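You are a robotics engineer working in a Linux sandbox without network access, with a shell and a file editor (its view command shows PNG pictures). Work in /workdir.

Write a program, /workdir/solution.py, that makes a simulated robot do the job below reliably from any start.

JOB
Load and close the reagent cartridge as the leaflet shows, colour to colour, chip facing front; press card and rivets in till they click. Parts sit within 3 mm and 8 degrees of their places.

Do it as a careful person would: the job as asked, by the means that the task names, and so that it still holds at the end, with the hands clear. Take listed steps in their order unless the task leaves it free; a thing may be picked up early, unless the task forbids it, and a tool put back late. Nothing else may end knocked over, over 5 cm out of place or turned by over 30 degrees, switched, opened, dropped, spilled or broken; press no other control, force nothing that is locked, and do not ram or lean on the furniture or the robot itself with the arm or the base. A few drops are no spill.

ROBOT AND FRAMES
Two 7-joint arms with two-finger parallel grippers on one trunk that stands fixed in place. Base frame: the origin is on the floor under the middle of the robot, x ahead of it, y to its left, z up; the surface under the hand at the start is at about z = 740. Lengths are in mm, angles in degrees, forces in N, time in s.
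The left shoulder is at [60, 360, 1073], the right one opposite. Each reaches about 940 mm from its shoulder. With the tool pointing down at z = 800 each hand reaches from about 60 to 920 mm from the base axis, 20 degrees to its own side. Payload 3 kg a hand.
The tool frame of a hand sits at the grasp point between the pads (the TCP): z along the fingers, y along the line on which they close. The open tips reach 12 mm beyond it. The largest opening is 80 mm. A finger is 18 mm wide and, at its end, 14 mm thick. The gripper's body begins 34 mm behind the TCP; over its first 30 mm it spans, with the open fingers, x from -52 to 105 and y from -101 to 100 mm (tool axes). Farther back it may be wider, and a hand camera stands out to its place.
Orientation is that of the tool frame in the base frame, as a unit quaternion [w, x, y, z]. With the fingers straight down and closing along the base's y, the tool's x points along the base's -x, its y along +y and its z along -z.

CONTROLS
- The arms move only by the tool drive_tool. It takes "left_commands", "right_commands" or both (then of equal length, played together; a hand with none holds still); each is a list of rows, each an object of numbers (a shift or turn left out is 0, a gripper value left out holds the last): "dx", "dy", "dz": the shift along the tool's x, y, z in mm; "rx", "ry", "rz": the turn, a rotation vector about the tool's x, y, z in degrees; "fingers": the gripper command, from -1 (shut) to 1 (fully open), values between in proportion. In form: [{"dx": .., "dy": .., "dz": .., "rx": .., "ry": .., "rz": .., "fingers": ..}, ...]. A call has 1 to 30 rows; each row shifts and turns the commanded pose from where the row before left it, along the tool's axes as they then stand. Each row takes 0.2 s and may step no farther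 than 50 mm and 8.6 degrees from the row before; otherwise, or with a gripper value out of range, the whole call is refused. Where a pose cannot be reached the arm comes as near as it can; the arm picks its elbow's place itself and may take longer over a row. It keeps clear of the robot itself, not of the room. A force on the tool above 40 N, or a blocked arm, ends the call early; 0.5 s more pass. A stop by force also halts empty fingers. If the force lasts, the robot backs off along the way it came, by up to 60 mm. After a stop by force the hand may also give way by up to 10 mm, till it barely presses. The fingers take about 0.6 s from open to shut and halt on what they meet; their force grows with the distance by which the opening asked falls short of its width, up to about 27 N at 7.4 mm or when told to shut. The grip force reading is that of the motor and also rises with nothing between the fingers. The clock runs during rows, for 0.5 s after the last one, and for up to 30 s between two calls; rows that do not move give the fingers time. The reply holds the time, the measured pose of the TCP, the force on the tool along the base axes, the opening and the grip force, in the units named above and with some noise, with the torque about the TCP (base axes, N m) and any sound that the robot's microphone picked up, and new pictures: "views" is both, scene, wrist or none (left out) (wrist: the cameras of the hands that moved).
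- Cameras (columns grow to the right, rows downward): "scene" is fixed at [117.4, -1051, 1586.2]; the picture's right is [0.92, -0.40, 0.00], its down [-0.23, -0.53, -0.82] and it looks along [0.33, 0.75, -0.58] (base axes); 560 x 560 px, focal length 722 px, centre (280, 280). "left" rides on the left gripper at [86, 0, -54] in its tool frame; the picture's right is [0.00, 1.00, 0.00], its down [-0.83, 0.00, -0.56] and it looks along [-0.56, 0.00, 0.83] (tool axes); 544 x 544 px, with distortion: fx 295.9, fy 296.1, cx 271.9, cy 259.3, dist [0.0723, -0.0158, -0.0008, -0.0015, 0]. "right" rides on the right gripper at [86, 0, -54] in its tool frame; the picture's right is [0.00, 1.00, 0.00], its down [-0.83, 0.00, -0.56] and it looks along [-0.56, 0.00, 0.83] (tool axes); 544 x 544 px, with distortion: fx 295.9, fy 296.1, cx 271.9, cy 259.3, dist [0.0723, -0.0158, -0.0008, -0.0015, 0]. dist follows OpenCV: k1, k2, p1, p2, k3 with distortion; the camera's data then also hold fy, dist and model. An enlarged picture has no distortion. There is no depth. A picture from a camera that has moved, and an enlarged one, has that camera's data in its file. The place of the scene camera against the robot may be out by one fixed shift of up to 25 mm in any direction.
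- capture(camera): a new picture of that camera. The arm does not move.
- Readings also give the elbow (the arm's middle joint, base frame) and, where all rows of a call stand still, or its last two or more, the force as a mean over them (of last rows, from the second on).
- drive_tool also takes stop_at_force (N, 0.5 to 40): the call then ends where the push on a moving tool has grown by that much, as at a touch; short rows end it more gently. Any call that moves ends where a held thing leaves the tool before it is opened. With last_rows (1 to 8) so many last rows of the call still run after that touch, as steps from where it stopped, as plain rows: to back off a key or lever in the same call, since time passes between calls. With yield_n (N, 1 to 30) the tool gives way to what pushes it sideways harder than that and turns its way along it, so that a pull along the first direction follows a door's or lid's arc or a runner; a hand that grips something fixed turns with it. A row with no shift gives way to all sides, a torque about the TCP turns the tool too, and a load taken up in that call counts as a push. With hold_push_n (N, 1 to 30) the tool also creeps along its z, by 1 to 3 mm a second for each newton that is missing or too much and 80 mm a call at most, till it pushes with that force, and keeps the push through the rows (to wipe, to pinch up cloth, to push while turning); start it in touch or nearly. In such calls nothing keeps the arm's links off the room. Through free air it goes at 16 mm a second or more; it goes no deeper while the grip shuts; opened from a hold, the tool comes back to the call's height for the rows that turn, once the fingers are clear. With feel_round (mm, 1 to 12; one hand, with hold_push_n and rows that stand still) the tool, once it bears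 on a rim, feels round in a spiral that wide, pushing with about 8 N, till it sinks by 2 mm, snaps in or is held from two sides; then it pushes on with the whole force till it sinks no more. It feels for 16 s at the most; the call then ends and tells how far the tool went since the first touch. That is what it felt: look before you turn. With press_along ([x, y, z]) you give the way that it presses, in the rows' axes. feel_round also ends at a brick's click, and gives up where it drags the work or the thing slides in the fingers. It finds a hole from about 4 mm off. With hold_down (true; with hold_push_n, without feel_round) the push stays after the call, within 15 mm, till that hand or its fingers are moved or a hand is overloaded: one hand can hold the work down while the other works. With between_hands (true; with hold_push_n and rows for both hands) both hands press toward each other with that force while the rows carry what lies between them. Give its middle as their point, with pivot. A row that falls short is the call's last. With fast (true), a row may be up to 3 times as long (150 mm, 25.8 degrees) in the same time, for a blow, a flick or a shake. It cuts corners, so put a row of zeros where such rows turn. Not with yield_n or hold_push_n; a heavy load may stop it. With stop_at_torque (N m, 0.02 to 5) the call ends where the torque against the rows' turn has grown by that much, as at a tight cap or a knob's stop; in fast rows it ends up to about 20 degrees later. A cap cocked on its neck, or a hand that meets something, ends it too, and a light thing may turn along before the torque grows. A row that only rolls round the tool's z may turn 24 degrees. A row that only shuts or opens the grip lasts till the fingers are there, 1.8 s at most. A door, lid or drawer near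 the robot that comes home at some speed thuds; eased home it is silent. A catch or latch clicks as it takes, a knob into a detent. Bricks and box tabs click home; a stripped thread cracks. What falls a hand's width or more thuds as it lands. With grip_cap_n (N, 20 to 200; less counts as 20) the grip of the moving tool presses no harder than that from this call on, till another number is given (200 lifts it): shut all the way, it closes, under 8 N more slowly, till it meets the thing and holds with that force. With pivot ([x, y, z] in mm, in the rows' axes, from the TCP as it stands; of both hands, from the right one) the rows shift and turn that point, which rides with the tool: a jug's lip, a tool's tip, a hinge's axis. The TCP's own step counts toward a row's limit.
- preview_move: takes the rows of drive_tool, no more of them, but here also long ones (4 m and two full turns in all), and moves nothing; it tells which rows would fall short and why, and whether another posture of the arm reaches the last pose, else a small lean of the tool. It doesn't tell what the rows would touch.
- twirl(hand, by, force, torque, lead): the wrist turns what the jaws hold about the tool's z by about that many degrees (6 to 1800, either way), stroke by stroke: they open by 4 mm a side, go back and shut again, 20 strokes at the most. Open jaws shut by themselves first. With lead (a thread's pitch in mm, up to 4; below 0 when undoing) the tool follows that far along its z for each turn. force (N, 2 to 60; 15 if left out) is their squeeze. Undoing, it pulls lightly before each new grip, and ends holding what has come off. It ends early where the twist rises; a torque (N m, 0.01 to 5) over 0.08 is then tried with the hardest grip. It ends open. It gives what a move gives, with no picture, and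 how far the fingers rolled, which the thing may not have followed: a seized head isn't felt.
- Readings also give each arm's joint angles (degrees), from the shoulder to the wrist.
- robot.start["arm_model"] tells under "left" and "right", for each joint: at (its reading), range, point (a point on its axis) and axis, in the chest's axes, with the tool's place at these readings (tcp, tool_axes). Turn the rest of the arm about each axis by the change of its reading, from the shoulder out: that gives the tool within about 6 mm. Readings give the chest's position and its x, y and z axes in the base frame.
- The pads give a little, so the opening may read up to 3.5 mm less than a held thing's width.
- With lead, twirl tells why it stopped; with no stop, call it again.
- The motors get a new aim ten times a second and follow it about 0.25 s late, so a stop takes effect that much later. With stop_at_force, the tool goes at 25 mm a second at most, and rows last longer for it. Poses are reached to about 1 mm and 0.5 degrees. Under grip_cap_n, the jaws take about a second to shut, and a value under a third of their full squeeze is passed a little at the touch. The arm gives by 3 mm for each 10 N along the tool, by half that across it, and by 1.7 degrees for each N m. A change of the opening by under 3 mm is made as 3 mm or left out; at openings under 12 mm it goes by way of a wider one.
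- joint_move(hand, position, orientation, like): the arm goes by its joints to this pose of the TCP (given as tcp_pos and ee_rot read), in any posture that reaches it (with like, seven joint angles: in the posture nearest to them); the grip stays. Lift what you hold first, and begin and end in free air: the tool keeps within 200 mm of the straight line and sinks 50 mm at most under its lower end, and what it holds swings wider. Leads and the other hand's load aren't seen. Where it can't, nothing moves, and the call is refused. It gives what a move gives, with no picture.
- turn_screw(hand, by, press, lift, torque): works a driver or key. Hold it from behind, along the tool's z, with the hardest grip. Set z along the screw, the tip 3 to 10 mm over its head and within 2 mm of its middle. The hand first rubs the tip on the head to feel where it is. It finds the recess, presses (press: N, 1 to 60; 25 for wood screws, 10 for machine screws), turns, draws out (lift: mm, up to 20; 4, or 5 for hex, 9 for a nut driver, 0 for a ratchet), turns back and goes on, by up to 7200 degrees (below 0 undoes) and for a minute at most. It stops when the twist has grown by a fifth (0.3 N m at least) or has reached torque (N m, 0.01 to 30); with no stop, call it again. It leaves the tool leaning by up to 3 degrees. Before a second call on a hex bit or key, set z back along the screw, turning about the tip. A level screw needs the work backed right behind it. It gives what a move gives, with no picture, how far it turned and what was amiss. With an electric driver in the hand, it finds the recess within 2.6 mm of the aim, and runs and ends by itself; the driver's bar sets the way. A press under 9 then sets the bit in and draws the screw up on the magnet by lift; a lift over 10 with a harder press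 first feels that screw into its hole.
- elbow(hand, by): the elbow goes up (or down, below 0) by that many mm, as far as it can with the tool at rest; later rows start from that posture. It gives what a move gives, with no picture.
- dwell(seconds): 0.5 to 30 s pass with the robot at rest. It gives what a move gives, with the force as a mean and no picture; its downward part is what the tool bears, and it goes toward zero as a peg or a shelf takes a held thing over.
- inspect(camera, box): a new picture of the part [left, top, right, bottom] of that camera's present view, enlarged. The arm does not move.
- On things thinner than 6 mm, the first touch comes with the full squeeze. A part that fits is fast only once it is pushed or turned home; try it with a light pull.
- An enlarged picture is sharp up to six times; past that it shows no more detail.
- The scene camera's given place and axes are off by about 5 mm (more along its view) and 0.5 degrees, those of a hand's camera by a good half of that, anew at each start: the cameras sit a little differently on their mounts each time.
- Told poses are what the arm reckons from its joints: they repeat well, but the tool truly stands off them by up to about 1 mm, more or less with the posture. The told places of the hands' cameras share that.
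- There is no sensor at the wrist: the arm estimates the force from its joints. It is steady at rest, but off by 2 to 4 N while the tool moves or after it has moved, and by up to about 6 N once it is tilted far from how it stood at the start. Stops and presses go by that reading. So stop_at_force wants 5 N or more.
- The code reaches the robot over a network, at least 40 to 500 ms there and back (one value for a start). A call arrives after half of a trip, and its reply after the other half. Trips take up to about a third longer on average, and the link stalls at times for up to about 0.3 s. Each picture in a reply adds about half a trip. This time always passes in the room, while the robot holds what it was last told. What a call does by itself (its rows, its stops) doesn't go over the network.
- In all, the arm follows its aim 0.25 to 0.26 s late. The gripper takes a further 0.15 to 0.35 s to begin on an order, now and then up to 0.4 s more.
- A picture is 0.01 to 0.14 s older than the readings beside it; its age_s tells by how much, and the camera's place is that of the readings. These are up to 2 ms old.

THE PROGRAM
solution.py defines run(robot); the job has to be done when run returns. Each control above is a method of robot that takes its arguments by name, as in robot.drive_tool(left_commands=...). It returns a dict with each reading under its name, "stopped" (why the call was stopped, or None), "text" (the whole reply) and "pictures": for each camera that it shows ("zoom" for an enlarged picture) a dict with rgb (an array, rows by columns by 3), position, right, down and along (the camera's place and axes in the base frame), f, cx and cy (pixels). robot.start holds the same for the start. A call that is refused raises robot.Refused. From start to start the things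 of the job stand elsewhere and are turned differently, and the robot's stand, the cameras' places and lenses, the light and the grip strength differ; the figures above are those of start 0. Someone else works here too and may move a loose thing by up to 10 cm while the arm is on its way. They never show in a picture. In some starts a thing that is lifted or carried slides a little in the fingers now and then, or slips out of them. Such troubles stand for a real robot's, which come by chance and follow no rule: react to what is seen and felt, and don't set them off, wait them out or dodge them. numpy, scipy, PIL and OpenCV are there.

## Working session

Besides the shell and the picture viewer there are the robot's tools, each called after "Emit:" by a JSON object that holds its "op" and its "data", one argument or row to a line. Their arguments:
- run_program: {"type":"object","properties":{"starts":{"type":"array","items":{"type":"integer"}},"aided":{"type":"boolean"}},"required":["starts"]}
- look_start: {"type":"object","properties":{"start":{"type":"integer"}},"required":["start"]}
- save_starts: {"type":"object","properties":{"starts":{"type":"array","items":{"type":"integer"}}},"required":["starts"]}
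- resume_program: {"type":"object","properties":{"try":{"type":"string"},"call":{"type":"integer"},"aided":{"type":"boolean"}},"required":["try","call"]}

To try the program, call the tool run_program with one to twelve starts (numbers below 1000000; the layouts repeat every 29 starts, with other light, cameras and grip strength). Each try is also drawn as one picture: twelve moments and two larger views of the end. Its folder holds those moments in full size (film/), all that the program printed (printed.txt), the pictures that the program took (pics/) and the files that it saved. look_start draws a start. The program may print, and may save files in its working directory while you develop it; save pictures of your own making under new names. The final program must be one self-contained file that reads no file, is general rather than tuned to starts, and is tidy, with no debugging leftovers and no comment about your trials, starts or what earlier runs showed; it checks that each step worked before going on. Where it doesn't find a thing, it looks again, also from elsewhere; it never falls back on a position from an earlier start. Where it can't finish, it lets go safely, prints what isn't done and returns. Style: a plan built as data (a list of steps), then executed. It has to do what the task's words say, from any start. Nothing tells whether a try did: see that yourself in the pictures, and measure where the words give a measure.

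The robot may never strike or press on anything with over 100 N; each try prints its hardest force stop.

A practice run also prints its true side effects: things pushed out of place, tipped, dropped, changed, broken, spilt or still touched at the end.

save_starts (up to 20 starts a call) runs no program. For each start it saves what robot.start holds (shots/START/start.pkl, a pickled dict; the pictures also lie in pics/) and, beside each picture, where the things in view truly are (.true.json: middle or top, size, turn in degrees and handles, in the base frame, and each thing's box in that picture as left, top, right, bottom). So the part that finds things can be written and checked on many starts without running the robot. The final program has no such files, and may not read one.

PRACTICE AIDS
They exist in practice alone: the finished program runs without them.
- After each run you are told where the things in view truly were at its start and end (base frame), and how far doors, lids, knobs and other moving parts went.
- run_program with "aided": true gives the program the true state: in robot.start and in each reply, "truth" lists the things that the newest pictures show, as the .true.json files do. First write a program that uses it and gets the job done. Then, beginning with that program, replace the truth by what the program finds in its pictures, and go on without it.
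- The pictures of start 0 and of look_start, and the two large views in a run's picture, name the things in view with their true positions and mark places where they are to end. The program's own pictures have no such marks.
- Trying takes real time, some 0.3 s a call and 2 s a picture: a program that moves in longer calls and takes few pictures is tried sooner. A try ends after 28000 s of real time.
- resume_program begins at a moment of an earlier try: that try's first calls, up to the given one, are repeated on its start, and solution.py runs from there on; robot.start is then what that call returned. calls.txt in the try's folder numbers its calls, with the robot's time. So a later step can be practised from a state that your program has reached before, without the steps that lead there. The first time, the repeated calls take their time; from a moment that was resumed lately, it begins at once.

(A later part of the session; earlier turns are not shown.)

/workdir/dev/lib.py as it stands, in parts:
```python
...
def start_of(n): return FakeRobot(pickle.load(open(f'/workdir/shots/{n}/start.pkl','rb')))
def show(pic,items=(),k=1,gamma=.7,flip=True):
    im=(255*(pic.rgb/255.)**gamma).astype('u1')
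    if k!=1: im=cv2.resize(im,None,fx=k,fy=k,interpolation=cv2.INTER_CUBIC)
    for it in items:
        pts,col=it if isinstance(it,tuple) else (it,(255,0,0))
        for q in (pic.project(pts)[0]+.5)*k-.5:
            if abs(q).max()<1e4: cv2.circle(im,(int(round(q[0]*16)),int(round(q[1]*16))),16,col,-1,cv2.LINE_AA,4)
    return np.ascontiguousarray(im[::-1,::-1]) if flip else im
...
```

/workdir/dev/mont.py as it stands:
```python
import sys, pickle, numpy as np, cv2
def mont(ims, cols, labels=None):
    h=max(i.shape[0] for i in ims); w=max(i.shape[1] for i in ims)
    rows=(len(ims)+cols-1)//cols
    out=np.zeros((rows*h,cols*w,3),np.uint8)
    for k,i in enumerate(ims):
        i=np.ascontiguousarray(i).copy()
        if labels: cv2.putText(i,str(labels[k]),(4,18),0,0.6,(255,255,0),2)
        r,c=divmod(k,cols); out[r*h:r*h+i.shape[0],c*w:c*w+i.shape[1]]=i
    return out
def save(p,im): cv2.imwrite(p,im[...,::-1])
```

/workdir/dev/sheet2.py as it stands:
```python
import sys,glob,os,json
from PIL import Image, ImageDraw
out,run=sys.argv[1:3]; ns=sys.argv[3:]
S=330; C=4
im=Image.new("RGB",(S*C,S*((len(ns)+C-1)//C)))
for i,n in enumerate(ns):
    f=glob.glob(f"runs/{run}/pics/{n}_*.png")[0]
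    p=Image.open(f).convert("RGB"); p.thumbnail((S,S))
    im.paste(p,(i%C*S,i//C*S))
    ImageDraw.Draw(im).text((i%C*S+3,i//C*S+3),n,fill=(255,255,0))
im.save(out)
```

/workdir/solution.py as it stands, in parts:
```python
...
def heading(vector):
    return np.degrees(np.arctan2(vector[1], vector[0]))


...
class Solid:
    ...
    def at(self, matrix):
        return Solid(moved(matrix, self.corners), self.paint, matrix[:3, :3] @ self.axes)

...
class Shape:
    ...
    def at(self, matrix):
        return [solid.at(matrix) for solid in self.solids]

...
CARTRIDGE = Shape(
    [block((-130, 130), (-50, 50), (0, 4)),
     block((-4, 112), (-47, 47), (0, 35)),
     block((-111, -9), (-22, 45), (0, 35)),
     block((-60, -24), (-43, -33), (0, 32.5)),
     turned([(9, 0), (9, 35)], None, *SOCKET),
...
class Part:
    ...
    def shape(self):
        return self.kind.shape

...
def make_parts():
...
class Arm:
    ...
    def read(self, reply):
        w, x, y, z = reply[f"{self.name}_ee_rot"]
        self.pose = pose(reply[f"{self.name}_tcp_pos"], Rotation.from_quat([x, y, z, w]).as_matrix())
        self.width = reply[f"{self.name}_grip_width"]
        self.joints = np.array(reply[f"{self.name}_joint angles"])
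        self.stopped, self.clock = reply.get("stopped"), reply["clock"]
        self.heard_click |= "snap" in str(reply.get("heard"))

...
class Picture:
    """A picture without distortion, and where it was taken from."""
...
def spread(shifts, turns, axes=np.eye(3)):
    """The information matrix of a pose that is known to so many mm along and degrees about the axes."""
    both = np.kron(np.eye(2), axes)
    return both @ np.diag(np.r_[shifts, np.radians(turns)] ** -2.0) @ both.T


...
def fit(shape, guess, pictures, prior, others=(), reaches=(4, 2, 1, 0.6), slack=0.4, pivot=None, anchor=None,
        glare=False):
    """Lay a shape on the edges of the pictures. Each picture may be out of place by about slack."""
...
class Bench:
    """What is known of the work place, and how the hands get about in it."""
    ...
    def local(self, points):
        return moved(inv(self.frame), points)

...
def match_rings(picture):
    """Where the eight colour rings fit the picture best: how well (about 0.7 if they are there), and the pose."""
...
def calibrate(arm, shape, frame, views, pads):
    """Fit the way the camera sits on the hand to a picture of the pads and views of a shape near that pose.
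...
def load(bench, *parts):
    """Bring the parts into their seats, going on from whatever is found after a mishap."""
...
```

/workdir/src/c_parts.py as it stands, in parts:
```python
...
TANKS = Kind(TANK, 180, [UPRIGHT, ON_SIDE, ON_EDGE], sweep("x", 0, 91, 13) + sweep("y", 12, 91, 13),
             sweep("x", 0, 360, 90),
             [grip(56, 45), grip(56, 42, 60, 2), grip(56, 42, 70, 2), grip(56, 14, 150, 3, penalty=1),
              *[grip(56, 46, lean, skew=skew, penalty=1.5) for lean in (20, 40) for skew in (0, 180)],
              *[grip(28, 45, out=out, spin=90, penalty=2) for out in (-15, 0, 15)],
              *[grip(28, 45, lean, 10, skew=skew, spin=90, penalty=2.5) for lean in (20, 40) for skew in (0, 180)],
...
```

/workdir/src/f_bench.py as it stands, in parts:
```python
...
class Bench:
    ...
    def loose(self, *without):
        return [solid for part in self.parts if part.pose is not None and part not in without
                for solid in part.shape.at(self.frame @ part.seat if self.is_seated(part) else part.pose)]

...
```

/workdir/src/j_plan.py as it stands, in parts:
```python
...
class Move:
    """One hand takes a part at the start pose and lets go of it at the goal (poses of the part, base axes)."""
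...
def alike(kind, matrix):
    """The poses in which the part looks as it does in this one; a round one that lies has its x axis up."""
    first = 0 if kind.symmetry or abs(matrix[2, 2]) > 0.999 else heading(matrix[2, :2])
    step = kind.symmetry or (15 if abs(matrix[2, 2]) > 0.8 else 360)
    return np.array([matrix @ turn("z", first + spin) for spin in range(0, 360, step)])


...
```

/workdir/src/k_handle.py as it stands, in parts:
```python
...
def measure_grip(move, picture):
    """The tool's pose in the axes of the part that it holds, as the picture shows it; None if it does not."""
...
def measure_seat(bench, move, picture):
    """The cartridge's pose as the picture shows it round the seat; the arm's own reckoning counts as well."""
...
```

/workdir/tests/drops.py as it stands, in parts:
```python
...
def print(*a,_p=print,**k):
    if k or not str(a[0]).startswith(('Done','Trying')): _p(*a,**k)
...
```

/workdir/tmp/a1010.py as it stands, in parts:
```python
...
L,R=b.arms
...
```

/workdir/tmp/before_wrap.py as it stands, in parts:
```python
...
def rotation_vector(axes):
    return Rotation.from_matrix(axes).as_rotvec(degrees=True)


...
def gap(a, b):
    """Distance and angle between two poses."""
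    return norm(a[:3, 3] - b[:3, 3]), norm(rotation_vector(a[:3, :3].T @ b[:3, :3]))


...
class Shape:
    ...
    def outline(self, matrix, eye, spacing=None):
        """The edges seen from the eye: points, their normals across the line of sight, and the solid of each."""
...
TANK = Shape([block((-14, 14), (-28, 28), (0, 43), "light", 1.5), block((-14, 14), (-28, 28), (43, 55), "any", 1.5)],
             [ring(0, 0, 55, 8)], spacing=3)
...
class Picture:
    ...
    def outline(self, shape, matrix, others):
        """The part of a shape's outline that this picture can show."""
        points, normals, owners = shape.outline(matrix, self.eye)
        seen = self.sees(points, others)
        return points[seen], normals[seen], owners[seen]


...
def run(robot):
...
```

```bash
cd /workdir && awk '$2>150 && $2<290' runs/033_start1010/calls.txt | awk '{printf "%s:%s:%s ", $1,$2,substr($4,1,3)}' | fold -w 200; python3 dev/sheet2.py tmp/s.png 033_start1010 97 104 111 114 121 130 140 147; cat > tmp/drift.py <<'EOF'
exec(open('/workdir/dev/lib.py').read())
from PIL import Image
def one(run):
    b=Bench(start_of(1010),make_parts()); L,R=b.arms
    def P(n,arm,w=80):
        f=glob.glob(f'{run}/pics/{n:03d}_zoom.png')[0]; d=json.load(open(f[:-3]+'json')); d['rgb']=np.array(Image.open(f).convert('RGB')); arm.width=w
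        return Picture(d,arm)
    ns=sorted(int(os.path.basename(f)[:3]) for f in glob.glob(run+'/pics/*_zoom.png'))
    b.frame=match_rings(P(ns[1],R))[1]
    b.frame,a=calibrate(R,CARTRIDGE,b.frame,[P(n,R) for n in ns[1:4]],P(ns[0],R,50))
    ck=[n for n in ns[32:] if norm(b.local(P(n,R).tool[:3,3])-[0,0,207])<22][:3]
    r=fit(CARTRIDGE,b.frame,[P(n,R,25) for n in ck],spread([4,4,.5],[.1,.1,2]),[s for p in b.parts[:13] for s in p.shape.at(b.frame@p.seat)],(6,4,2,1,.6),slack=.1)
    d=inv(b.frame)@r.pose
    return run,round(a,2),ck,d[:3,3],round(heading(d[:3,0]),2),round(r.quality,2)
from multiprocessing import Pool
for r in Pool(3).map(one,sorted(glob.glob('runs/03[23]_*'))): print(*r)
EOF
OMP_NUM_THREADS=1 OPENBLAS_NUM_THREADS=1 python3 tmp/drift.py; sed -n 845,920p solution.py
```

```text
66:150.5:dri 67:150.6:ins 68:155.3:dri 69:155.3:ins 70:158.0:dri 71:158.1:ins 72:162.8:dri 73:162.8:ins 74:190.1:dri 75:193.1:dri 76:193.2:ins 77:194.2:dri 78:197.5:dri 79:199.6:dri 80:200.6:dri 81:20
4.0:dri 82:204.1:ins 83:205.1:dri 84:211.5:dri 85:212.9:dri 86:213.9:dri 87:214.7:dri 88:214.8:ins 89:215.9:dri 90:217.9:dri 91:217.9:ins 92:218.8:dri 93:222.1:dri 94:224.0:dri 95:225.0:dri 96:228.2:d
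ri 97:228.2:ins 98:229.3:dri 99:234.0:dri 100:235.4:dri 101:249.4:dri 102:250.6:dri 103:251.6:dri 104:252.3:dri 105:252.4:ins 106:253.7:dri 107:257.3:dri 108:257.4:ins 109:258.2:dri 110:261.6:dri 111:
263.4:dri 112:264.4:dri 113:269.6:dri 114:269.7:ins 115:270.8:dri 116:277.0:dri 117:278.2:dri 118:279.3:dri 119:280.0:dri 120:280.1:ins 121:283.4:dri 122:289.4:dri runs/032_start1000 0.83 [381, 383, 385] [-0.52  1.04 -0.2 ] 0.01 0.8
runs/032_start1001 0.83 [323, 325, 327] [ 0.29 -0.65 -0.05] -0.07 0.76
runs/032_start1002 0.88 [343, 345, 347] [-0.31 -0.03 -0.12] -0.32 0.83
runs/032_start1003 0.96 [329, 331, 334] [-0.07  0.3  -0.27] -0.28 0.89
runs/032_start1004 0.85 [375, 378, 380] [-1.01  0.68 -0.16] -0.11 0.81
runs/032_start1005 0.82 [318, 320, 322] [ 0.41  0.98 -0.65] -0.02 0.79
runs/033_start1006 0.9 [364, 366, 368] [-0.07  0.72  0.05] 0.07 0.85
runs/033_start1007 0.95 [324, 326, 328] [0.25 0.67 0.08] -0.22 0.89
runs/033_start1008 0.88 [325, 327, 330] [0.4  0.38 0.24] 0.08 0.81
runs/033_start1009 0.9 [365, 367, 369] [ 0.03 -0.33 -0.42] 0.24 0.84
runs/033_start1010 0.91 [360, 363, 365] [-0.83 -3.11 -0.45] 0.17 0.81
runs/033_start1011 0.85 [325, 327, 329] [-1.55  0.49  0.02] 0.29 0.79

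def robust_solve(rows, offsets, weights, tolerances, information, pull):
    """Least squares with a prior, in which stray edges count little."""
    change = np.zeros(rows.shape[1])
    for slack in (6, 3, 1.5, 1, 1):
        misfit = (rows @ change - offsets) / (slack * tolerances)
        weight = weights / (1 + misfit ** 2) ** 2 / (2 * tolerances) ** 2
        change = np.linalg.solve(rows.T @ (weight[:, None] * rows) + information, rows.T @ (weight * offsets) + pull)
    return change


def pose_change(start, end, pivot):
    """The small shift and turn that take the start to the end, about a point that rides with them."""
    turned_by = np.radians(rotation_vector(end[:3, :3] @ start[:3, :3].T))
    return np.r_[moved(end, pivot) - moved(start, pivot), turned_by]


def spread(shifts, turns, axes=np.eye(3)):
    """The information matrix of a pose that is known to so many mm along and degrees about the axes."""
    both = np.kron(np.eye(2), axes)
    return both @ np.diag(np.r_[shifts, np.radians(turns)] ** -2.0) @ both.T


@dataclass
class Fit:
    """A fitted pose; for each picture, the share of the outline that it can show and the share of that found."""
    pose: np.ndarray
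    shown: np.ndarray
    found: np.ndarray
    evidence: float      # outline points that were found, less those that were missed

    @property
    def quality(self):
        return float(self.found @ self.shown / (self.shown.sum() + 0.1))


def fit(shape, guess, pictures, prior, others=(), reaches=(4, 2, 1, 0.6), slack=0.4, pivot=None, anchor=None,
        glare=False):
    """Lay a shape on the edges of the pictures. Each picture may be out of place by about slack."""
    pivot = shape.centre if pivot is None else pivot
    anchor = guess if anchor is None else anchor
    current, drifts = guess, np.zeros((len(pictures), 3))
    information = np.eye(6 + drifts.size) / slack ** 2
    information[:6, :6] = prior
    shown, found = np.zeros((2, len(pictures)))
    green = [index for index, solid in enumerate(shape.solids) if solid.paint == "green"]
    for reach in reaches:
        centre, pieces = moved(current, pivot), []
        shown[:] = found[:] = 0
        for index, picture in enumerate(pictures):
            points, normals, owners = picture.outline(shape, shift(*drifts[index]) @ current, list(others))
            if len(points) < 6:
                continue
            offsets, clear = picture.find_edges(points, normals, reach, np.isin(owners, green), glare)
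            rows = np.zeros((len(points), len(information)))
            rows[:, :3] = rows[:, 6 + 3 * index:9 + 3 * index] = normals
            rows[:, 3:6] = np.cross(points - centre, normals)
            tolerance = np.hypot(0.2 + reach / 8, 0.4 / picture.project(centre)[1])
            pieces.append((rows, offsets, clear, np.full(len(points), tolerance), np.full(len(points), index)))
        if not pieces:
            break
        rows, offsets, clear, tolerances, source = map(np.concatenate, zip(*pieces))
        pull = -information @ np.r_[pose_change(anchor, current, pivot), drifts.ravel()]
        change = robust_solve(rows, offsets, clear, tolerances, information, pull)
        current, drifts = nudged(current, change[:6], centre), drifts + change[6:].reshape(-1, 3)
        agreement = clear * np.exp(-0.5 * ((rows @ change - offsets) / tolerances) ** 2)
        shown = np.bincount(source, minlength=len(pictures)).astype(float)
        found = np.bincount(source, agreement, len(pictures)) / np.maximum(shown, 1)
    whole = [max(len(shape.outline(current, picture.eye)[0]), 1) for picture in pictures]
    return Fit(current, shown / whole, found, float(shown @ (found - 0.4)))


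# ---------------------------------------------------------------- getting about

FINGER_SKIN, PALM_SKIN, WRIST_SKIN = skin(FINGER, 4), skin(PALM[:5], 10), skin(PALM[5:], 20)
CRUISE_HEIGHT = TABLE_HEIGHT + 100     # the least for an empty handTraceback (most recent call last):
  File "/workdir/dev/sheet2.py", line 7, in <module>
    f=glob.glob(f"runs/{run}/pics/{n}_*.png")[0]
      ~~~~~~~~~~~~~~~~~~~~~~~~~~~~~~~~~~~~~~~^^^
IndexError: list index out of range
```

View /workdir/tmp/s.png

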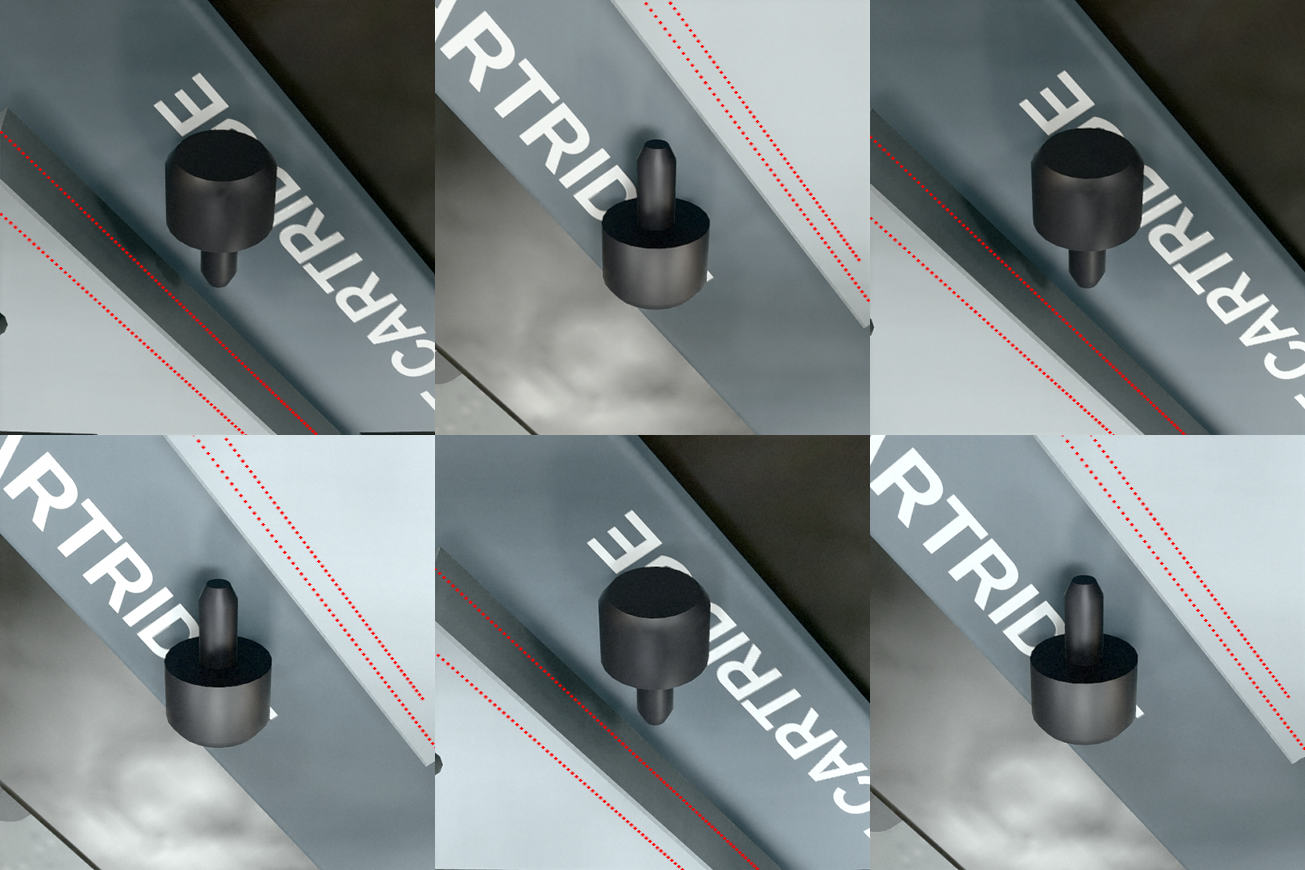

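```bash
cd /workdir && cat > tmp/a1010c.py <<'EOF'
__name__='x'
exec(open('/workdir/tmp/a1010.py').read())
L.frame=R.frame=b.frame
ims=[]
for n0,n,k in ((97,104,0),(114,121,1),(133,140,2)):
    part=b.parts[k]; best=None
    for g in (TANKS.grips[0],*[g for g in TANKS.grips if g.width==28][:3]):
        p=P(n,L,g.width-1)
        m=Move(0,part,L,g,None,b.frame@part.seat,True,held=g.tool)
        h=measure_grip(m,p)
        if h is not None: best=(g,h,p,m); break
    g,h,p,m=best; m.held=h
    F=measure_seat(b,m,p)
    print(n,g.width,'grip dev',(inv(g.tool)@h)[:3,3],rotation_vector((inv(g.tool)@h)[:3,:3]),'seat',(inv(b.frame@part.seat)@F@part.seat)[:3,3], heading((inv(b.frame)@F)[:3,0]))
    ims.append(show(p,[(p.outline(TANK,p.tool@inv(h),[])[0],(255,0,0)),(p.outline(CARTRIDGE,F,TANK.at(p.tool@inv(h))+b.loose())[0],(0,255,0))],k=.8))
    part.pose=b.frame@part.seat
ims+=[show(P(n,L),k=.8) for n in (111,130,147)]
Image.fromarray(np.vstack([np.hstack(ims[:3]),np.hstack(ims[3:])])).save('tmp/s2.png')
EOF
OMP_NUM_THREADS=1 python3 tmp/a1010c.py; for r in runs/03[23]_*; do echo -n "$r: "; awk 'NR>1 && $2-t>9 && prev=="drive_tool" && pp=="drive_tool" && dt<2 {printf "%s(%.0f after %.1f) ", $1,$2-t,dt} {dt=$2-t; t=$2; pp=prev; prev=$4}' $r/calls.txt; echo; done
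```

```text
[[  0.04   1.    -0.   690.51]
 [ -1.     0.04   0.   -35.48]
 [  0.     0.     1.   748.67]
 [  0.     0.     0.     1.  ]] [[ 1.   -0.   -0.    0.13]
 [ 0.    1.    0.    0.21]
 [ 0.   -0.    1.    0.04]
 [ 0.    0.    0.    1.  ]]
104 56 grip dev [ 0.1   0.02 -0.13] [-0.23 -0.58 -0.04] seat [-0.63  0.49 -0.01] -0.012882571751240362
121 56 grip dev [ 0.15 -0.02 -0.14] [ 0.13 -0.43 -0.02] seat [-0.49  1.33 -0.15] -0.2049750491498196
140 56 grip dev [ 0.82 -0.26 -2.23] [ 0.01 -1.93 -0.07] seat [-1.76 -2.29 -0.01] 0.04615032034245448
runs/032_start1000: 
runs/032_start1001: 
runs/032_start1002: 
runs/032_start1003: 
runs/032_start1004: 
runs/032_start1005: 
runs/033_start1006: 
runs/033_start1007: 
runs/033_start1008: 
runs/033_start1009: 
runs/033_start1010: 101(14 after 1.4) 
runs/033_start1011: 105(18 after 1.4) 
```

View /workdir/tmp/s2.png

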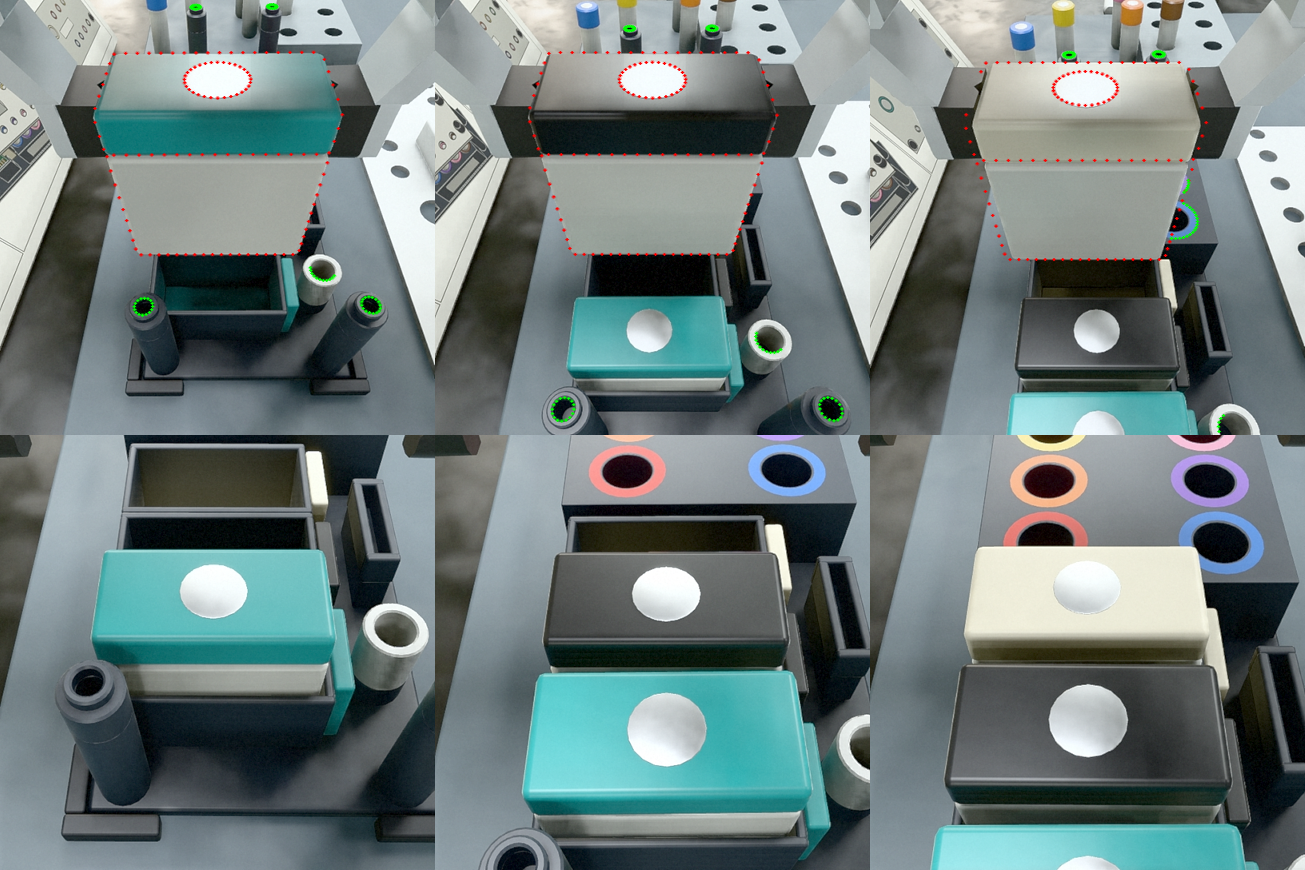

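```bash
cd /workdir && sed -n 88,268p solution.py; ls src; cat dev/sub.py dev/build.py; cat tests/trace.py | head -80; cat tests/drops.py
```

```text
FACINGS = np.r_[circle(16), [UP, -UP]]


class Solid:
    """A convex body, given by its corners."""

    def __init__(self, corners, paint=None, axes=np.eye(3)):
        self.corners, self.paint, self.axes = corners, paint, axes
        self.low, self.high = corners.min(0), corners.max(0)
        self.centre = (self.low + self.high) / 2
        self.radius = norm(self.high - self.centre)

    def at(self, matrix):
        return Solid(moved(matrix, self.corners), self.paint, matrix[:3, :3] @ self.axes)

    def bounds(self, normals):
        return normals, (self.corners @ normals.T).max(0)

    @cached_property
    def faces(self):
        return self.bounds(FACINGS @ self.axes.T)

    @cached_property
    def roof(self):
        """The faces that bound the body and all the space under it."""
        normals = np.r_[FACINGS @ self.axes.T, [UP]]
        normals = np.r_[normals[normals[:, 2] > 0.01], normals * [1, 1, 0]]
        normals = unit(normals[norm(normals, axis=1) > 0.1])
        return self.bounds(np.unique(normals.round(3), axis=0))

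    def clearance(self, points):
        """How far points stay from the body when they come straight from above."""
        normals, offsets = self.roof
        return (points @ normals.T - offsets).max(-1)

    def top(self, places):
        """The body's height over places (x, y); far below the floor beside it."""
        normals, offsets = self.roof
        return ((offsets - places @ normals[:, :2].T) / np.maximum(normals[:, 2], 1e-9)).min(-1)

    def hides(self, points, eye, shrink=0.3):
        """Whether the body lies between each point and the eye."""
        normals, offsets = self.faces
        outside = points @ normals.T - offsets + shrink
        rate = (eye - points) @ normals.T
        cut = -outside / np.where(abs(rate) < 1e-9, 1e-9, rate)
        enter = np.where(rate <= -1e-9, cut, 0).max(1)
        return enter < np.where(rate > -1e-9, cut, 1).min(1)

    def silhouette(self, eye, spacing):
        """Points of the outline seen from the eye, and the outward normals there."""
        rays = self.corners - eye
        ahead = unit(self.centre - eye)
        side = unit(np.cross(ahead, [0.8, 0.6, 0.01]))
        flat = rays @ np.c_[side, np.cross(ahead, side)] / np.maximum(rays @ ahead, 1)[:, None]
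        ring = rays[cv2.convexHull(flat.astype("f4"), returnPoints=False)[:, 0]]
        onward = np.roll(ring, -1, axis=0)
        lengths = np.linalg.norm(np.cross(onward - ring, unit(ring)), axis=1) + 1e-6
        ends = np.cumsum(lengths)
        places = np.arange(spacing / 2, ends[-1], spacing)
        edge = np.searchsorted(ends, places)
        share = ((ends[edge] - places) / lengths[edge])[:, None]
        points = eye + share * ring[edge] + (1 - share) * onward[edge]
        return points, unit(np.cross(onward, ring))[edge]

    def skin(self, spacing):
        """Points spread over the surface."""
        local = self.corners @ self.axes
        lines = [np.linspace(a, b, int(np.ceil((b - a) / spacing)) + 1) for a, b in zip(local.min(0), local.max(0))]
        points = np.array(list(itertools.product(*lines))) @ self.axes.T
        normals, offsets = self.faces
        for _ in range(2):
            excess = points @ normals.T - offsets
            points = points - np.maximum(excess.max(1), 0)[:, None] * normals[excess.argmax(1)]
        return points[(points @ normals.T - offsets).max(1) > -0.3 * spacing]


def block(x, y, z, paint=None, rounding=0.0):
    signs = np.array(list(itertools.product((-1, 1), repeat=3)))
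    core = np.array(list(itertools.product(x, y, z)), float) - rounding * signs
    bulges = unit(np.array(list(itertools.product((0, 1, 2), repeat=3)))[1:]) if rounding else np.zeros((1, 3))
    return Solid((core[:, None] + rounding * signs[:, None] * bulges).reshape(-1, 3), paint)


def skin(solids, spacing):
    """Points about that far apart on the outside of the solids."""
    points = np.concatenate([solid.skin(spacing) for solid in solids])
    for solid in solids:
        normals, offsets = solid.faces
        points = points[(points @ normals.T - offsets).max(1) > -0.3 * spacing]
    return points[np.unique(np.floor(points / (0.6 * spacing)), axis=0, return_index=True)[1]]


def turned(profile, paint=None, x=0.0, y=0.0):
    """A body of revolution about an upright axis; the profile lists (radius, height)."""
    return Solid(np.concatenate([radius * circle(32) + [x, y, z] for radius, z in profile]), paint)


@dataclass
class Mark:
    """A line on a face. It shows where its face looks at the eye and its wall does not."""
    points: np.ndarray
    tangents: np.ndarray
    face: np.ndarray
    walls: np.ndarray = None


def ring(x, y, z, radius, hole=False):
    spokes = circle(int(np.clip(4 * radius, 16, 40)))
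    return Mark(radius * spokes + [x, y, z], np.cross(UP, spokes), UP, -spokes if hole else None)


def stroke(start, end, face, count=8):
    points = np.linspace(start, end, 2 * count + 1)[1::2]
    return Mark(points, np.tile(unit(points[-1] - points[0]), (count, 1)), np.array(face, float))


def hidden(points, eye, solids):
    """Whether any of the solids lies between each point and the eye."""
    covered = np.zeros(len(points), bool)
    if len(points) and solids:
        middle = points.mean(0)
        sight = unit(eye - middle)
        offsets = np.array([solid.centre for solid in solids]) - middle
        aside = norm(offsets - np.maximum(offsets @ sight, 0)[:, None] * sight, axis=1)
        spread = norm(points - middle, axis=1).max()
        for solid, distance in zip(solids, aside):
            if distance < solid.radius + spread:
                covered |= solid.hides(points, eye)
    return covered


@dataclass(eq=False)
class Shape:
    """Solids and marks that move together. Solids without paint only hide things and stand in the way."""
    solids: list
    marks: list = field(default_factory=list)
    spacing: float = 2.0

    def at(self, matrix):
        return [solid.at(matrix) for solid in self.solids]

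    @cached_property
    def corners(self):
        return np.concatenate([solid.corners for solid in self.solids])

    @cached_property
    def centre(self):
        return (self.corners.min(0) + self.corners.max(0)) / 2

    @cached_property
    def radius(self):
        return norm(self.corners - self.centre, axis=1).max()

    @cached_property
    def skin(self):
        return skin(self.solids, max(3, self.radius / 10))

    def outline(self, matrix, eye, spacing=None):
        """The edges seen from the eye: points, their normals across the line of sight, and the solid of each."""
        eye = moved(inv(matrix), eye)
        pieces = []
        for index, solid in enumerate(self.solids):
            if solid.paint:
                points, normals = solid.silhouette(eye, spacing or self.spacing)
                seen = ~hidden(points, eye, self.solids[:index] + self.solids[index + 1:])
                pieces.append(np.c_[points, normals, np.full(len(points), index)][seen])
        lines = [np.zeros((0, 7))]
        for mark in self.marks:
            sight = unit(eye - mark.points)
            seen = sight @ mark.face > 0.25
            if mark.walls is not None:
                seen &= (sight * mark.walls).sum(1) < 0
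            lines.append(np.c_[mark.points, unit(np.cross(mark.tangents, sight)), np.full(len(sight), -1)][seen])
        lines = np.concatenate(lines)
        lines = lines[~hidden(lines[:, :3] + 0.5 * unit(eye - lines[:, :3]), eye, self.solids)]
        edges = np.concatenate(pieces + [lines[::int(np.ceil((spacing or self.spacing) / self.spacing))]])
        return moved(matrix, edges[:, :3]), edges[:, 3:6] @ matrix[:3, :3].T, edges[:, 6].astype(int)

a_base.py
b_shapes.py
c_models.py
c_parts.py
d_arm.py
e_vision.py
f_bench.py
g_setup.py
h_search.py
i_watch.py
j_plan.py
k_handle.py
m_run.py
def sub(f,a,b):
    f='/workdir/src/'+f if '/' not in f else f
    s=open(f).read(); assert s.count(a)==1,(f,a,s.count(a)); open(f,'w').write(s.replace(a,b))
def swap(f,start,end,new):
    "replace from the text start up to (not including) the text end; end None = to the end of the file"
    f='/workdir/src/'+f; s=open(f).read(); assert s.count(start)==1,(f,start,s.count(start)); i=s.index(start); j=len(s) if end is None else s.index(end,i+1)
    open(f,'w').write(s[:i]+new+s[j:])
"build.py [tail.py]: concatenate src (and a dev tail) into solution.py"
import sys,glob
src=''.join(open(f).read() for f in sorted(glob.glob('/workdir/src/*.py')))
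for t in sys.argv[1:]: src+='\n\n'+open(t).read()
open('/workdir/solution.py','w').write(src); compile(src,'s','exec'); print(len(src.splitlines()),'lines')
# dev tail: logs calls into trace.txt and fits into fits.pkl
import pickle as _pk, time as _t, functools as _ft
_LOG=open('trace.txt','w'); _FITS=open('fits.pkl','wb'); _S={'b':None,'n':0,'t0':_t.time(),'ctx':[]}
np.set_printoptions(precision=1,suppress=True,linewidth=200)
def _log(*a): print('%4d'%_S['n'],*a,file=_LOG,flush=True)
def _loc(T):
    b=_S['b']; return 'None' if T is None else '%s t%.1f'%(b.local(T[:3,3]),angle(T[:3,2],UP))
def _safe(f,*a,**k):
    try: f(*a,**k)
    except Exception as e: _log('HOOK ERROR',repr(e))
def _wrap(name,after=None,before=None):
    f=globals()[name]
    @_ft.wraps(f)
    def g(*a,**k):
        if before: _safe(before,*a,**k)
        _S['ctx'].append(name)
        try: r=f(*a,**k)
        except Trouble as e: _log(name,'TROUBLE',e); raise
        finally: _S['ctx'].pop()
        if after: _safe(after,r,*a,**k)
        return r
    globals()[name]=g
_B=Bench.__init__
def _init(s,robot,parts):
    class R:
        def __getattr__(_,k):
            v=getattr(robot,k)
            if k in ('start','Refused'): return v
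            def call(**kw):
                _S['n']+=1
                if k=='joint_move':
                    a=s.arms[kw['hand']=='right']; _log('   unwind',a.name,a.joints.round().astype(int),np.round(kw['like']).astype(int))
                try: r=v(**kw)
                except robot.Refused as e: _log('REFUSED',k,e); raise
                if r.get('stopped') or r.get('heard') or 'hold_push_n' in kw or kw.get('stop_at_force')==22:
                    h='left' if 'left_commands' in kw or kw.get('hand')=='left' else 'right'
                    _log('   .',_S['ctx'][-1:],{x:kw[x] for x in ('hold_push_n','feel_round') if x in kw},s.local(r[h+'_tcp_pos']) if s.frame is not None else '','F',r[h+'_force'],'w',r[h+'_grip_width'],r.get('heard') or '',(r.get('stopped') or '').split('): ')[-1][:40])
                if 'out of reach' in r.get('text',''): _log('   SHORT',_S['ctx'][-1:],[l for l in r['text'].split('\n') if 'out of reach' in l][0].split('(')[-1][:90],r[('left' if 'left_commands' in kw else 'right')+'_joint angles'])
                if r.get('truth'):
                    tr=r['truth']; tr=tr.get('things',tr) if isinstance(tr,dict) else tr
                    _S.setdefault('truth',[]).append((_S['n'],[(t['name'],t['centre']) for t in tr if 'centre' in t]))
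                return r
            return call
    _B(s,R(),parts); _S['b']=s
Bench.__init__=_init
def _pp(p): return dict(rgb=cv2.imencode('.jpg',p.rgb,[1,95])[1],told=p.told,f=p.f,middle=p.middle,cam=p.camera,tool=p.tool,opening=p.opening,arm=p.arm.name)
_names={id(v):k for k,v in list(globals().items()) if isinstance(v,Shape)}
def _afit(r,shape,guess,pictures,prior,others=(),*a,**k):
    c=_S['ctx'][-1] if _S['ctx'] else ''
    if c in ('spot_check','measure_grip','measure_seat','inspect_seats'):
        d=pose_change(guess,r.pose,k['pivot'] if 'pivot' in k else shape.centre); A=pictures[0].tool[:3,:3] if c=='measure_grip' else _S['b'].frame[:3,:3]
        if c=='measure_grip': _S.setdefault('q',[]).append('%.2f'%r.quality); _S['best']=r
        if c=='measure_grip' and len(_S['q'])>1: return
        if c=='measure_grip': pass
        elif c!='inspect_seats' or r.quality<.6: _log('   fit',c,_names[id(shape)],'shown %.2f q %.2f'%(r.shown.sum(),r.found@r.shown/(r.shown.sum()+1e-6)),d[:3]@A,np.degrees(d[3:])@A)
        if c!='inspect_seats' or shape is CARTRIDGE: _pk.dump(dict(n=_S['n'],ctx=c,shape=_names[id(shape)],guess=guess,pose=r.pose,pics=[_pp(p) for p in pictures],others=[(o.corners,o.axes) for o in others if norm(o.centre-guess[:3,3])<o.radius+150],frame=_S['b'].frame),_FITS); _FITS.flush()
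_wrap('fit',_afit)
def _amg(r,m,pic):
    d=np.zeros(6) if r is None else pose_change(inv(m.grip.tool),inv(r),moved(m.grip.tool,(0,0,3))); _log('   grip',m.part.name.split()[-1],'NONE' if r is None else '',d[:3],np.degrees(d[3:]),'q',*_S.pop('q'))
_wrap('measure_grip',_amg)
for _n in ('spot_check','measure_seat','pick','aim','push_in','recover','search','review','scan'): _wrap(_n)
_wrap('calibrate',lambda r,arm,shape,*a:_log('calibrate',arm.name,_names[id(shape)],'%.2f'%r[1],r[0][:3,3],'%.2f'%heading(r[0][:,0]),arm.correction[:3,3]))
_wrap('find_leaflet',lambda r,*a:_log('leaflet',_loc(r)))
_FINDS=open('finds.pkl','wb')
def _bfp(b,pics,levels=(-4,)):
    _S['miss']=[p for p in b.parts if p.pose is None]
    if len(pics)<14 or len(_S['miss'])>12: _pk.dump(dict(n=_S['n'],pics=[_pp(p) for p in pics],levels=levels,frame=b.frame,board=b.board,leaflet=b.leaflet,parts=[(p.pose,p.trace) for p in b.parts],truth=_S.get('truth',[])[-len(pics):]),_FINDS); _FINDS.flush()
def _bnm(b,parts): _pk.dump(dict(n=_S['n'],plan=[p.name for p in parts],frame=b.frame,board=b.board,leaflet=b.leaflet,hands=[a.name for a in b.hands],parts=[(p.pose,p.trace) for p in b.parts]),_FINDS); _FINDS.flush()
_wrap('next_move',None,_bnm)
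_wrap('leaning_guesses',None,lambda b,p,pics:_bfp(b,pics)); _wrap('look_closely',lambda r,b,p:_log('CLOSELY',p.name,_loc(p.pose)))
_wrap('find_parts',lambda r,b,pics,levels=0:_log('find_parts',len(pics),'pics;',[(p.name,_loc(p.pose)) for p in _S['miss'] if len(_S['miss'])<6 or p.pose is None],'doubt',[p.name for p in r]),_bfp)
_wrap('examine',lambda r,*a,**k:_S['ctx'][-1:]==['make_sure'] and _log('   sure',[(round(x.evidence),round(x.quality,2)) for x in r]))
_wrap('make_sure'); _wrap('plan_onward',lambda r,b,p,st,*a,**k:len(st)==1 and r and _S['ctx'][-1:]==['carry_out'] and _log('   replan','c%.1f'%r.cost,'SEAT' if r.seats else _loc(r.goal)))
_tl=lambda m,T:round(angle(-(T@m.grip.tool)[:3,2],UP))
_wrap('carry_out',None,lambda b,m:_log('MOVE',m.part.name,m.arm.name,'c%.1f'%m.cost,'grip',m.part.kind.grips.index(m.grip),'tilt',_tl(m,m.start),_tl(m,m.goal),'from',_loc(m.start),'SEAT' if m.seats else 'to '+_loc(m.goal),'(%ds)'%(_t.time()-_S['t0'])))
_wrap('drag',None,lambda b,m:_log('DRAG',m.part.name,m.arm.name,'c%.1f'%m.cost,_loc(m.start),_loc(m.goal)))
_wrap('lower',lambda r,m:_log('   lower',r,'err',(m.arm.pose[:3,3]-(m.goal@m.held)[:3,3])@_S['b'].frame[:3,:3],'w',m.arm.width))
_wrap('let_go',lambda r,b,m:m.seats and _log('   misfit',b.misfit(m.part)))
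_wrap('press_home',lambda r,b,p:_log('   misfit',b.misfit(p),p.clicked),lambda b,p:_log('PRESS',p.name))
_wrap('inspect_seats',lambda r,b,ps:_log('inspect',' '.join(str(b.misfit(p)) for p in ps)))
# dev tail (after trace.py): drops parts on purpose, goes on after failed steps
_RATE={CARDS:1.,TUBES:.8,COVERS:.15,TANKS:.2,VIALS:.3,RIVETS:.35}; _D={'armed':False,'count':{},'rng':None}
PATIENCE=3000; _call=Arm.call
def _dcall(s,rows,**o):
    b=_S['b']
    if _D['armed'] and _S['ctx'][-1:]==['aim'] and s is b.move.arm:
        _D['armed']=False; r=_D['rng']; k=min(int(r.uniform(.3,.85)*(len(rows)-2)),len(rows)-3)
        _call(s,rows[:k]+[dict(x,fingers=min((s.width+7)/40-1,1.)) for x in rows[k:k+3]],**o)
        _log('DROP',b.move.part.name,'%d/%d'%(k,len(rows)),b.local(moved(s.pose@inv(b.move.held),b.move.part.shape.centre)))
        s.aim=s.pose; s.stopped='stopped: the held thing left the tool'
    else: _call(s,rows,**o)
Arm.call=_dcall
def _arm_drop(r,b,m):
    if _D['rng'] is None: _D['rng']=np.random.default_rng(int(abs(b.frame[1,3])*1000))
    n=_D['count'].get(m.part.name,0); _D['count'][m.part.name]=n+1
    _D['armed']=_D['rng'].random()<_RATE[m.part.kind]*(1 if n==0 else .1)
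_wrap('pick',_arm_drop)
_BAD=[]
def print(*a,_p=print,**k):
    if k or not str(a[0]).startswith(('Done','Trying')): _p(*a,**k)
def _soft(f):
    def g(b,*ps):
        ps=[p for p in ps if p not in _BAD]
        try: f(b,*ps)
        except Trouble as e:
            if not ps: raise
            print('FAILED',e); _log('FAILED',e); _BAD.extend(p for p in ps if not is_done(b,p))
    return g
PLAN=[(t,_soft(a),n) for t,a,n in PLAN]
```

```bash
cd /workdir && cat > dev/replay.py <<'EOF'
exec(open('/workdir/dev/lib.py').read())
from PIL import Image
def replay(run):
    b=Bench(start_of(1010),make_parts()); L,R=b.arms
    def P(n,arm,w=80):
        f=glob.glob(f'{run}/pics/{n:03d}_zoom.png')[0]; d=json.load(open(f[:-3]+'json')); d['rgb']=np.array(Image.open(f).convert('RGB')); arm.width=w
        return Picture(d,arm)
    ns=sorted(int(os.path.basename(f).split('_')[0]) for f in glob.glob(run+'/pics/*_zoom.png'))
    cache='/workdir/tmp/rc_'+os.path.basename(run)+'.pkl'
    if not os.path.exists(cache):
        A,B=(R,L) if P(ns[4],R).tool[1,3]>0 else (L,R)
        F=match_rings(P(ns[1],A))[1]
        A.frame,a=calibrate(A,CARTRIDGE,F,[P(n,A) for n in ns[1:4]],P(ns[0],A,50))
        B.frame,c=calibrate(B,CARTRIDGE,A.frame,[P(n,B) for n in ns[5:8]],P(ns[4],B,50))
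        pickle.dump((A.frame,L.frame,R.frame,L.correction,R.correction,A.name,(a,c)),open(cache,'wb'))
    b.frame,L.frame,R.frame,L.correction,R.correction,first,b.agree=pickle.load(open(cache,'rb'))
    b.hands=[L,R] if first=='left' else [R,L]; b.board=b.frame
    return b,P,ns
EOF
cat > tmp/bays.py <<'EOF'
exec(open('/workdir/dev/replay.py').read())
def one(run):
    b,P,ns=replay(run); L,R=b.arms; out=[]
    for part in b.parts[:3]:
        for n in ns[30:70]:
            p=P(n,L,55)
            if norm(b.local(p.tool[:3,3])-[*part.seat[:2,3],123.5])<4.2:
                g=TANKS.grips[0]; tool=p.tool
                goal=min(alike(TANKS,b.frame@part.seat),key=lambda T:gap(T@g.tool,tool)[1])
                m=Move(0,part,L,g,None,goal,True,held=g.tool)
                h=measure_grip(m,p)
                if h is None: continue
                m.held=h; F=measure_seat(b,m,p)
                out.append('%s %d seat %s foot %s'%(part.name[:5],n,(inv(L.frame@part.seat)@F@part.seat)[:2,3].round(1),(b.local((tool@inv(h))[:3,3])-b.local((tool@inv(g.tool))[:3,3]))[:2].round(1)))
                break
        part.pose=b.frame@part.seat
    return run[5:],np.round(b.agree,2),' | '.join(out)
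from multiprocessing import Pool
for r in Pool(3).map(one,sorted(glob.glob('runs/03[23]_*'))): print(*r)
EOF
OMP_NUM_THREADS=1 OPENBLAS_NUM_THREADS=1 python3 tmp/bays.py
```

```text
032_start1000 [0.83 0.91] teal  162 seat [-0.3  0.3] foot [ 0.4 -0.1] | black 106 seat [0.2 0.4] foot [-0.1 -0. ]
032_start1001 [0.81 0.96] teal  111 seat [-0.2  0. ] foot [-0.3 -0.4] | black 127 seat [0.6 0.1] foot [-0.5 -0.5] | cream 144 seat [0.8 0.4] foot [0.2 0.1]
032_start1002 [0.88 0.86] 
032_start1003 [0.96 0.89] teal  112 seat [-0.1  0.5] foot [-1.2 -0.2] | black 129 seat [0.1 0.5] foot [-0.6 -0.1]
032_start1004 [0.85 0.77] teal  115 seat [-0.1  0.3] foot [-0.7 -0.1] | black 132 seat [-0.  -0.3] foot [ 0.5 -0.3] | cream 149 seat [-0.3 -0. ] foot [-0.6  0. ]
032_start1005 [0.82 0.9 ] teal  107 seat [-0.3  0. ] foot [-0.4 -0.5] | black 124 seat [0.  0.8] foot [-0.4 -0.4] | cream 140 seat [0.6 0.6] foot [-0.  0.]
033_start1006 [0.91 0.82] teal  158 seat [0.4 0.1] foot [-0.5 -0. ] | black 174 seat [0.1 0.4] foot [-0.3 -0.1] | cream 191 seat [0.  0.2] foot [-0.6  0. ]
033_start1007 [0.95 0.95] teal  109 seat [0.2 0.3] foot [0.6 0.1] | black 126 seat [1.1 0.7] foot [-0.4 -0.2] | cream 143 seat [1.  0.7] foot [ 0.5 -0.1]
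033_start1008 [0.89 0.95] teal  110 seat [-0.1  0.3] foot [ 0.3 -0.2] | black 127 seat [-0.   0.5] foot [ 0.5 -0.3] | cream 144 seat [0.3 0.4] foot [ 0. -0.]
033_start1009 [0.9  0.93] teal  115 seat [-0.3  0.8] foot [-0.8 -0.2] | black 132 seat [-0.5  0.7] foot [-0.2 -0.4] | cream 149 seat [-0.1  0.4] foot [-0.1 -0. ]
033_start1010 [0.91 0.92] teal  104 seat [-0.4  0.1] foot [-0.4 -0.2] | black 121 seat [-0.2  0.8] foot [-0.2  0.1] | cream 140 seat [-1.6 -2.7] foot [-0.9  0.3]
033_start1011 [0.85 0.79] teal  108 seat [0.2 0.3] foot [-0.2 -0.3] | black 125 seat [-0.9  0.1] foot [-0.2 -0.4]
```

```bash
cd /workdir && sed -i 's/{n}_\*/{int(n):03d}_*/' dev/sheet2.py && python3 dev/sheet2.py tmp/s.png 032_start1003 354 361 368 373 381 389 397 399 404 411 417 420 428 431 436 438 443 450 456 460; ls runs/032_start1004/pics | grep png | sort -n | awk -F_ '$1>310 && $1<385 {printf "%s ",$1}'
```

```text
312 314 316 319 321 323 326 328 332 334 339 346 352 354 358 365 371 375 378 380 383 
```

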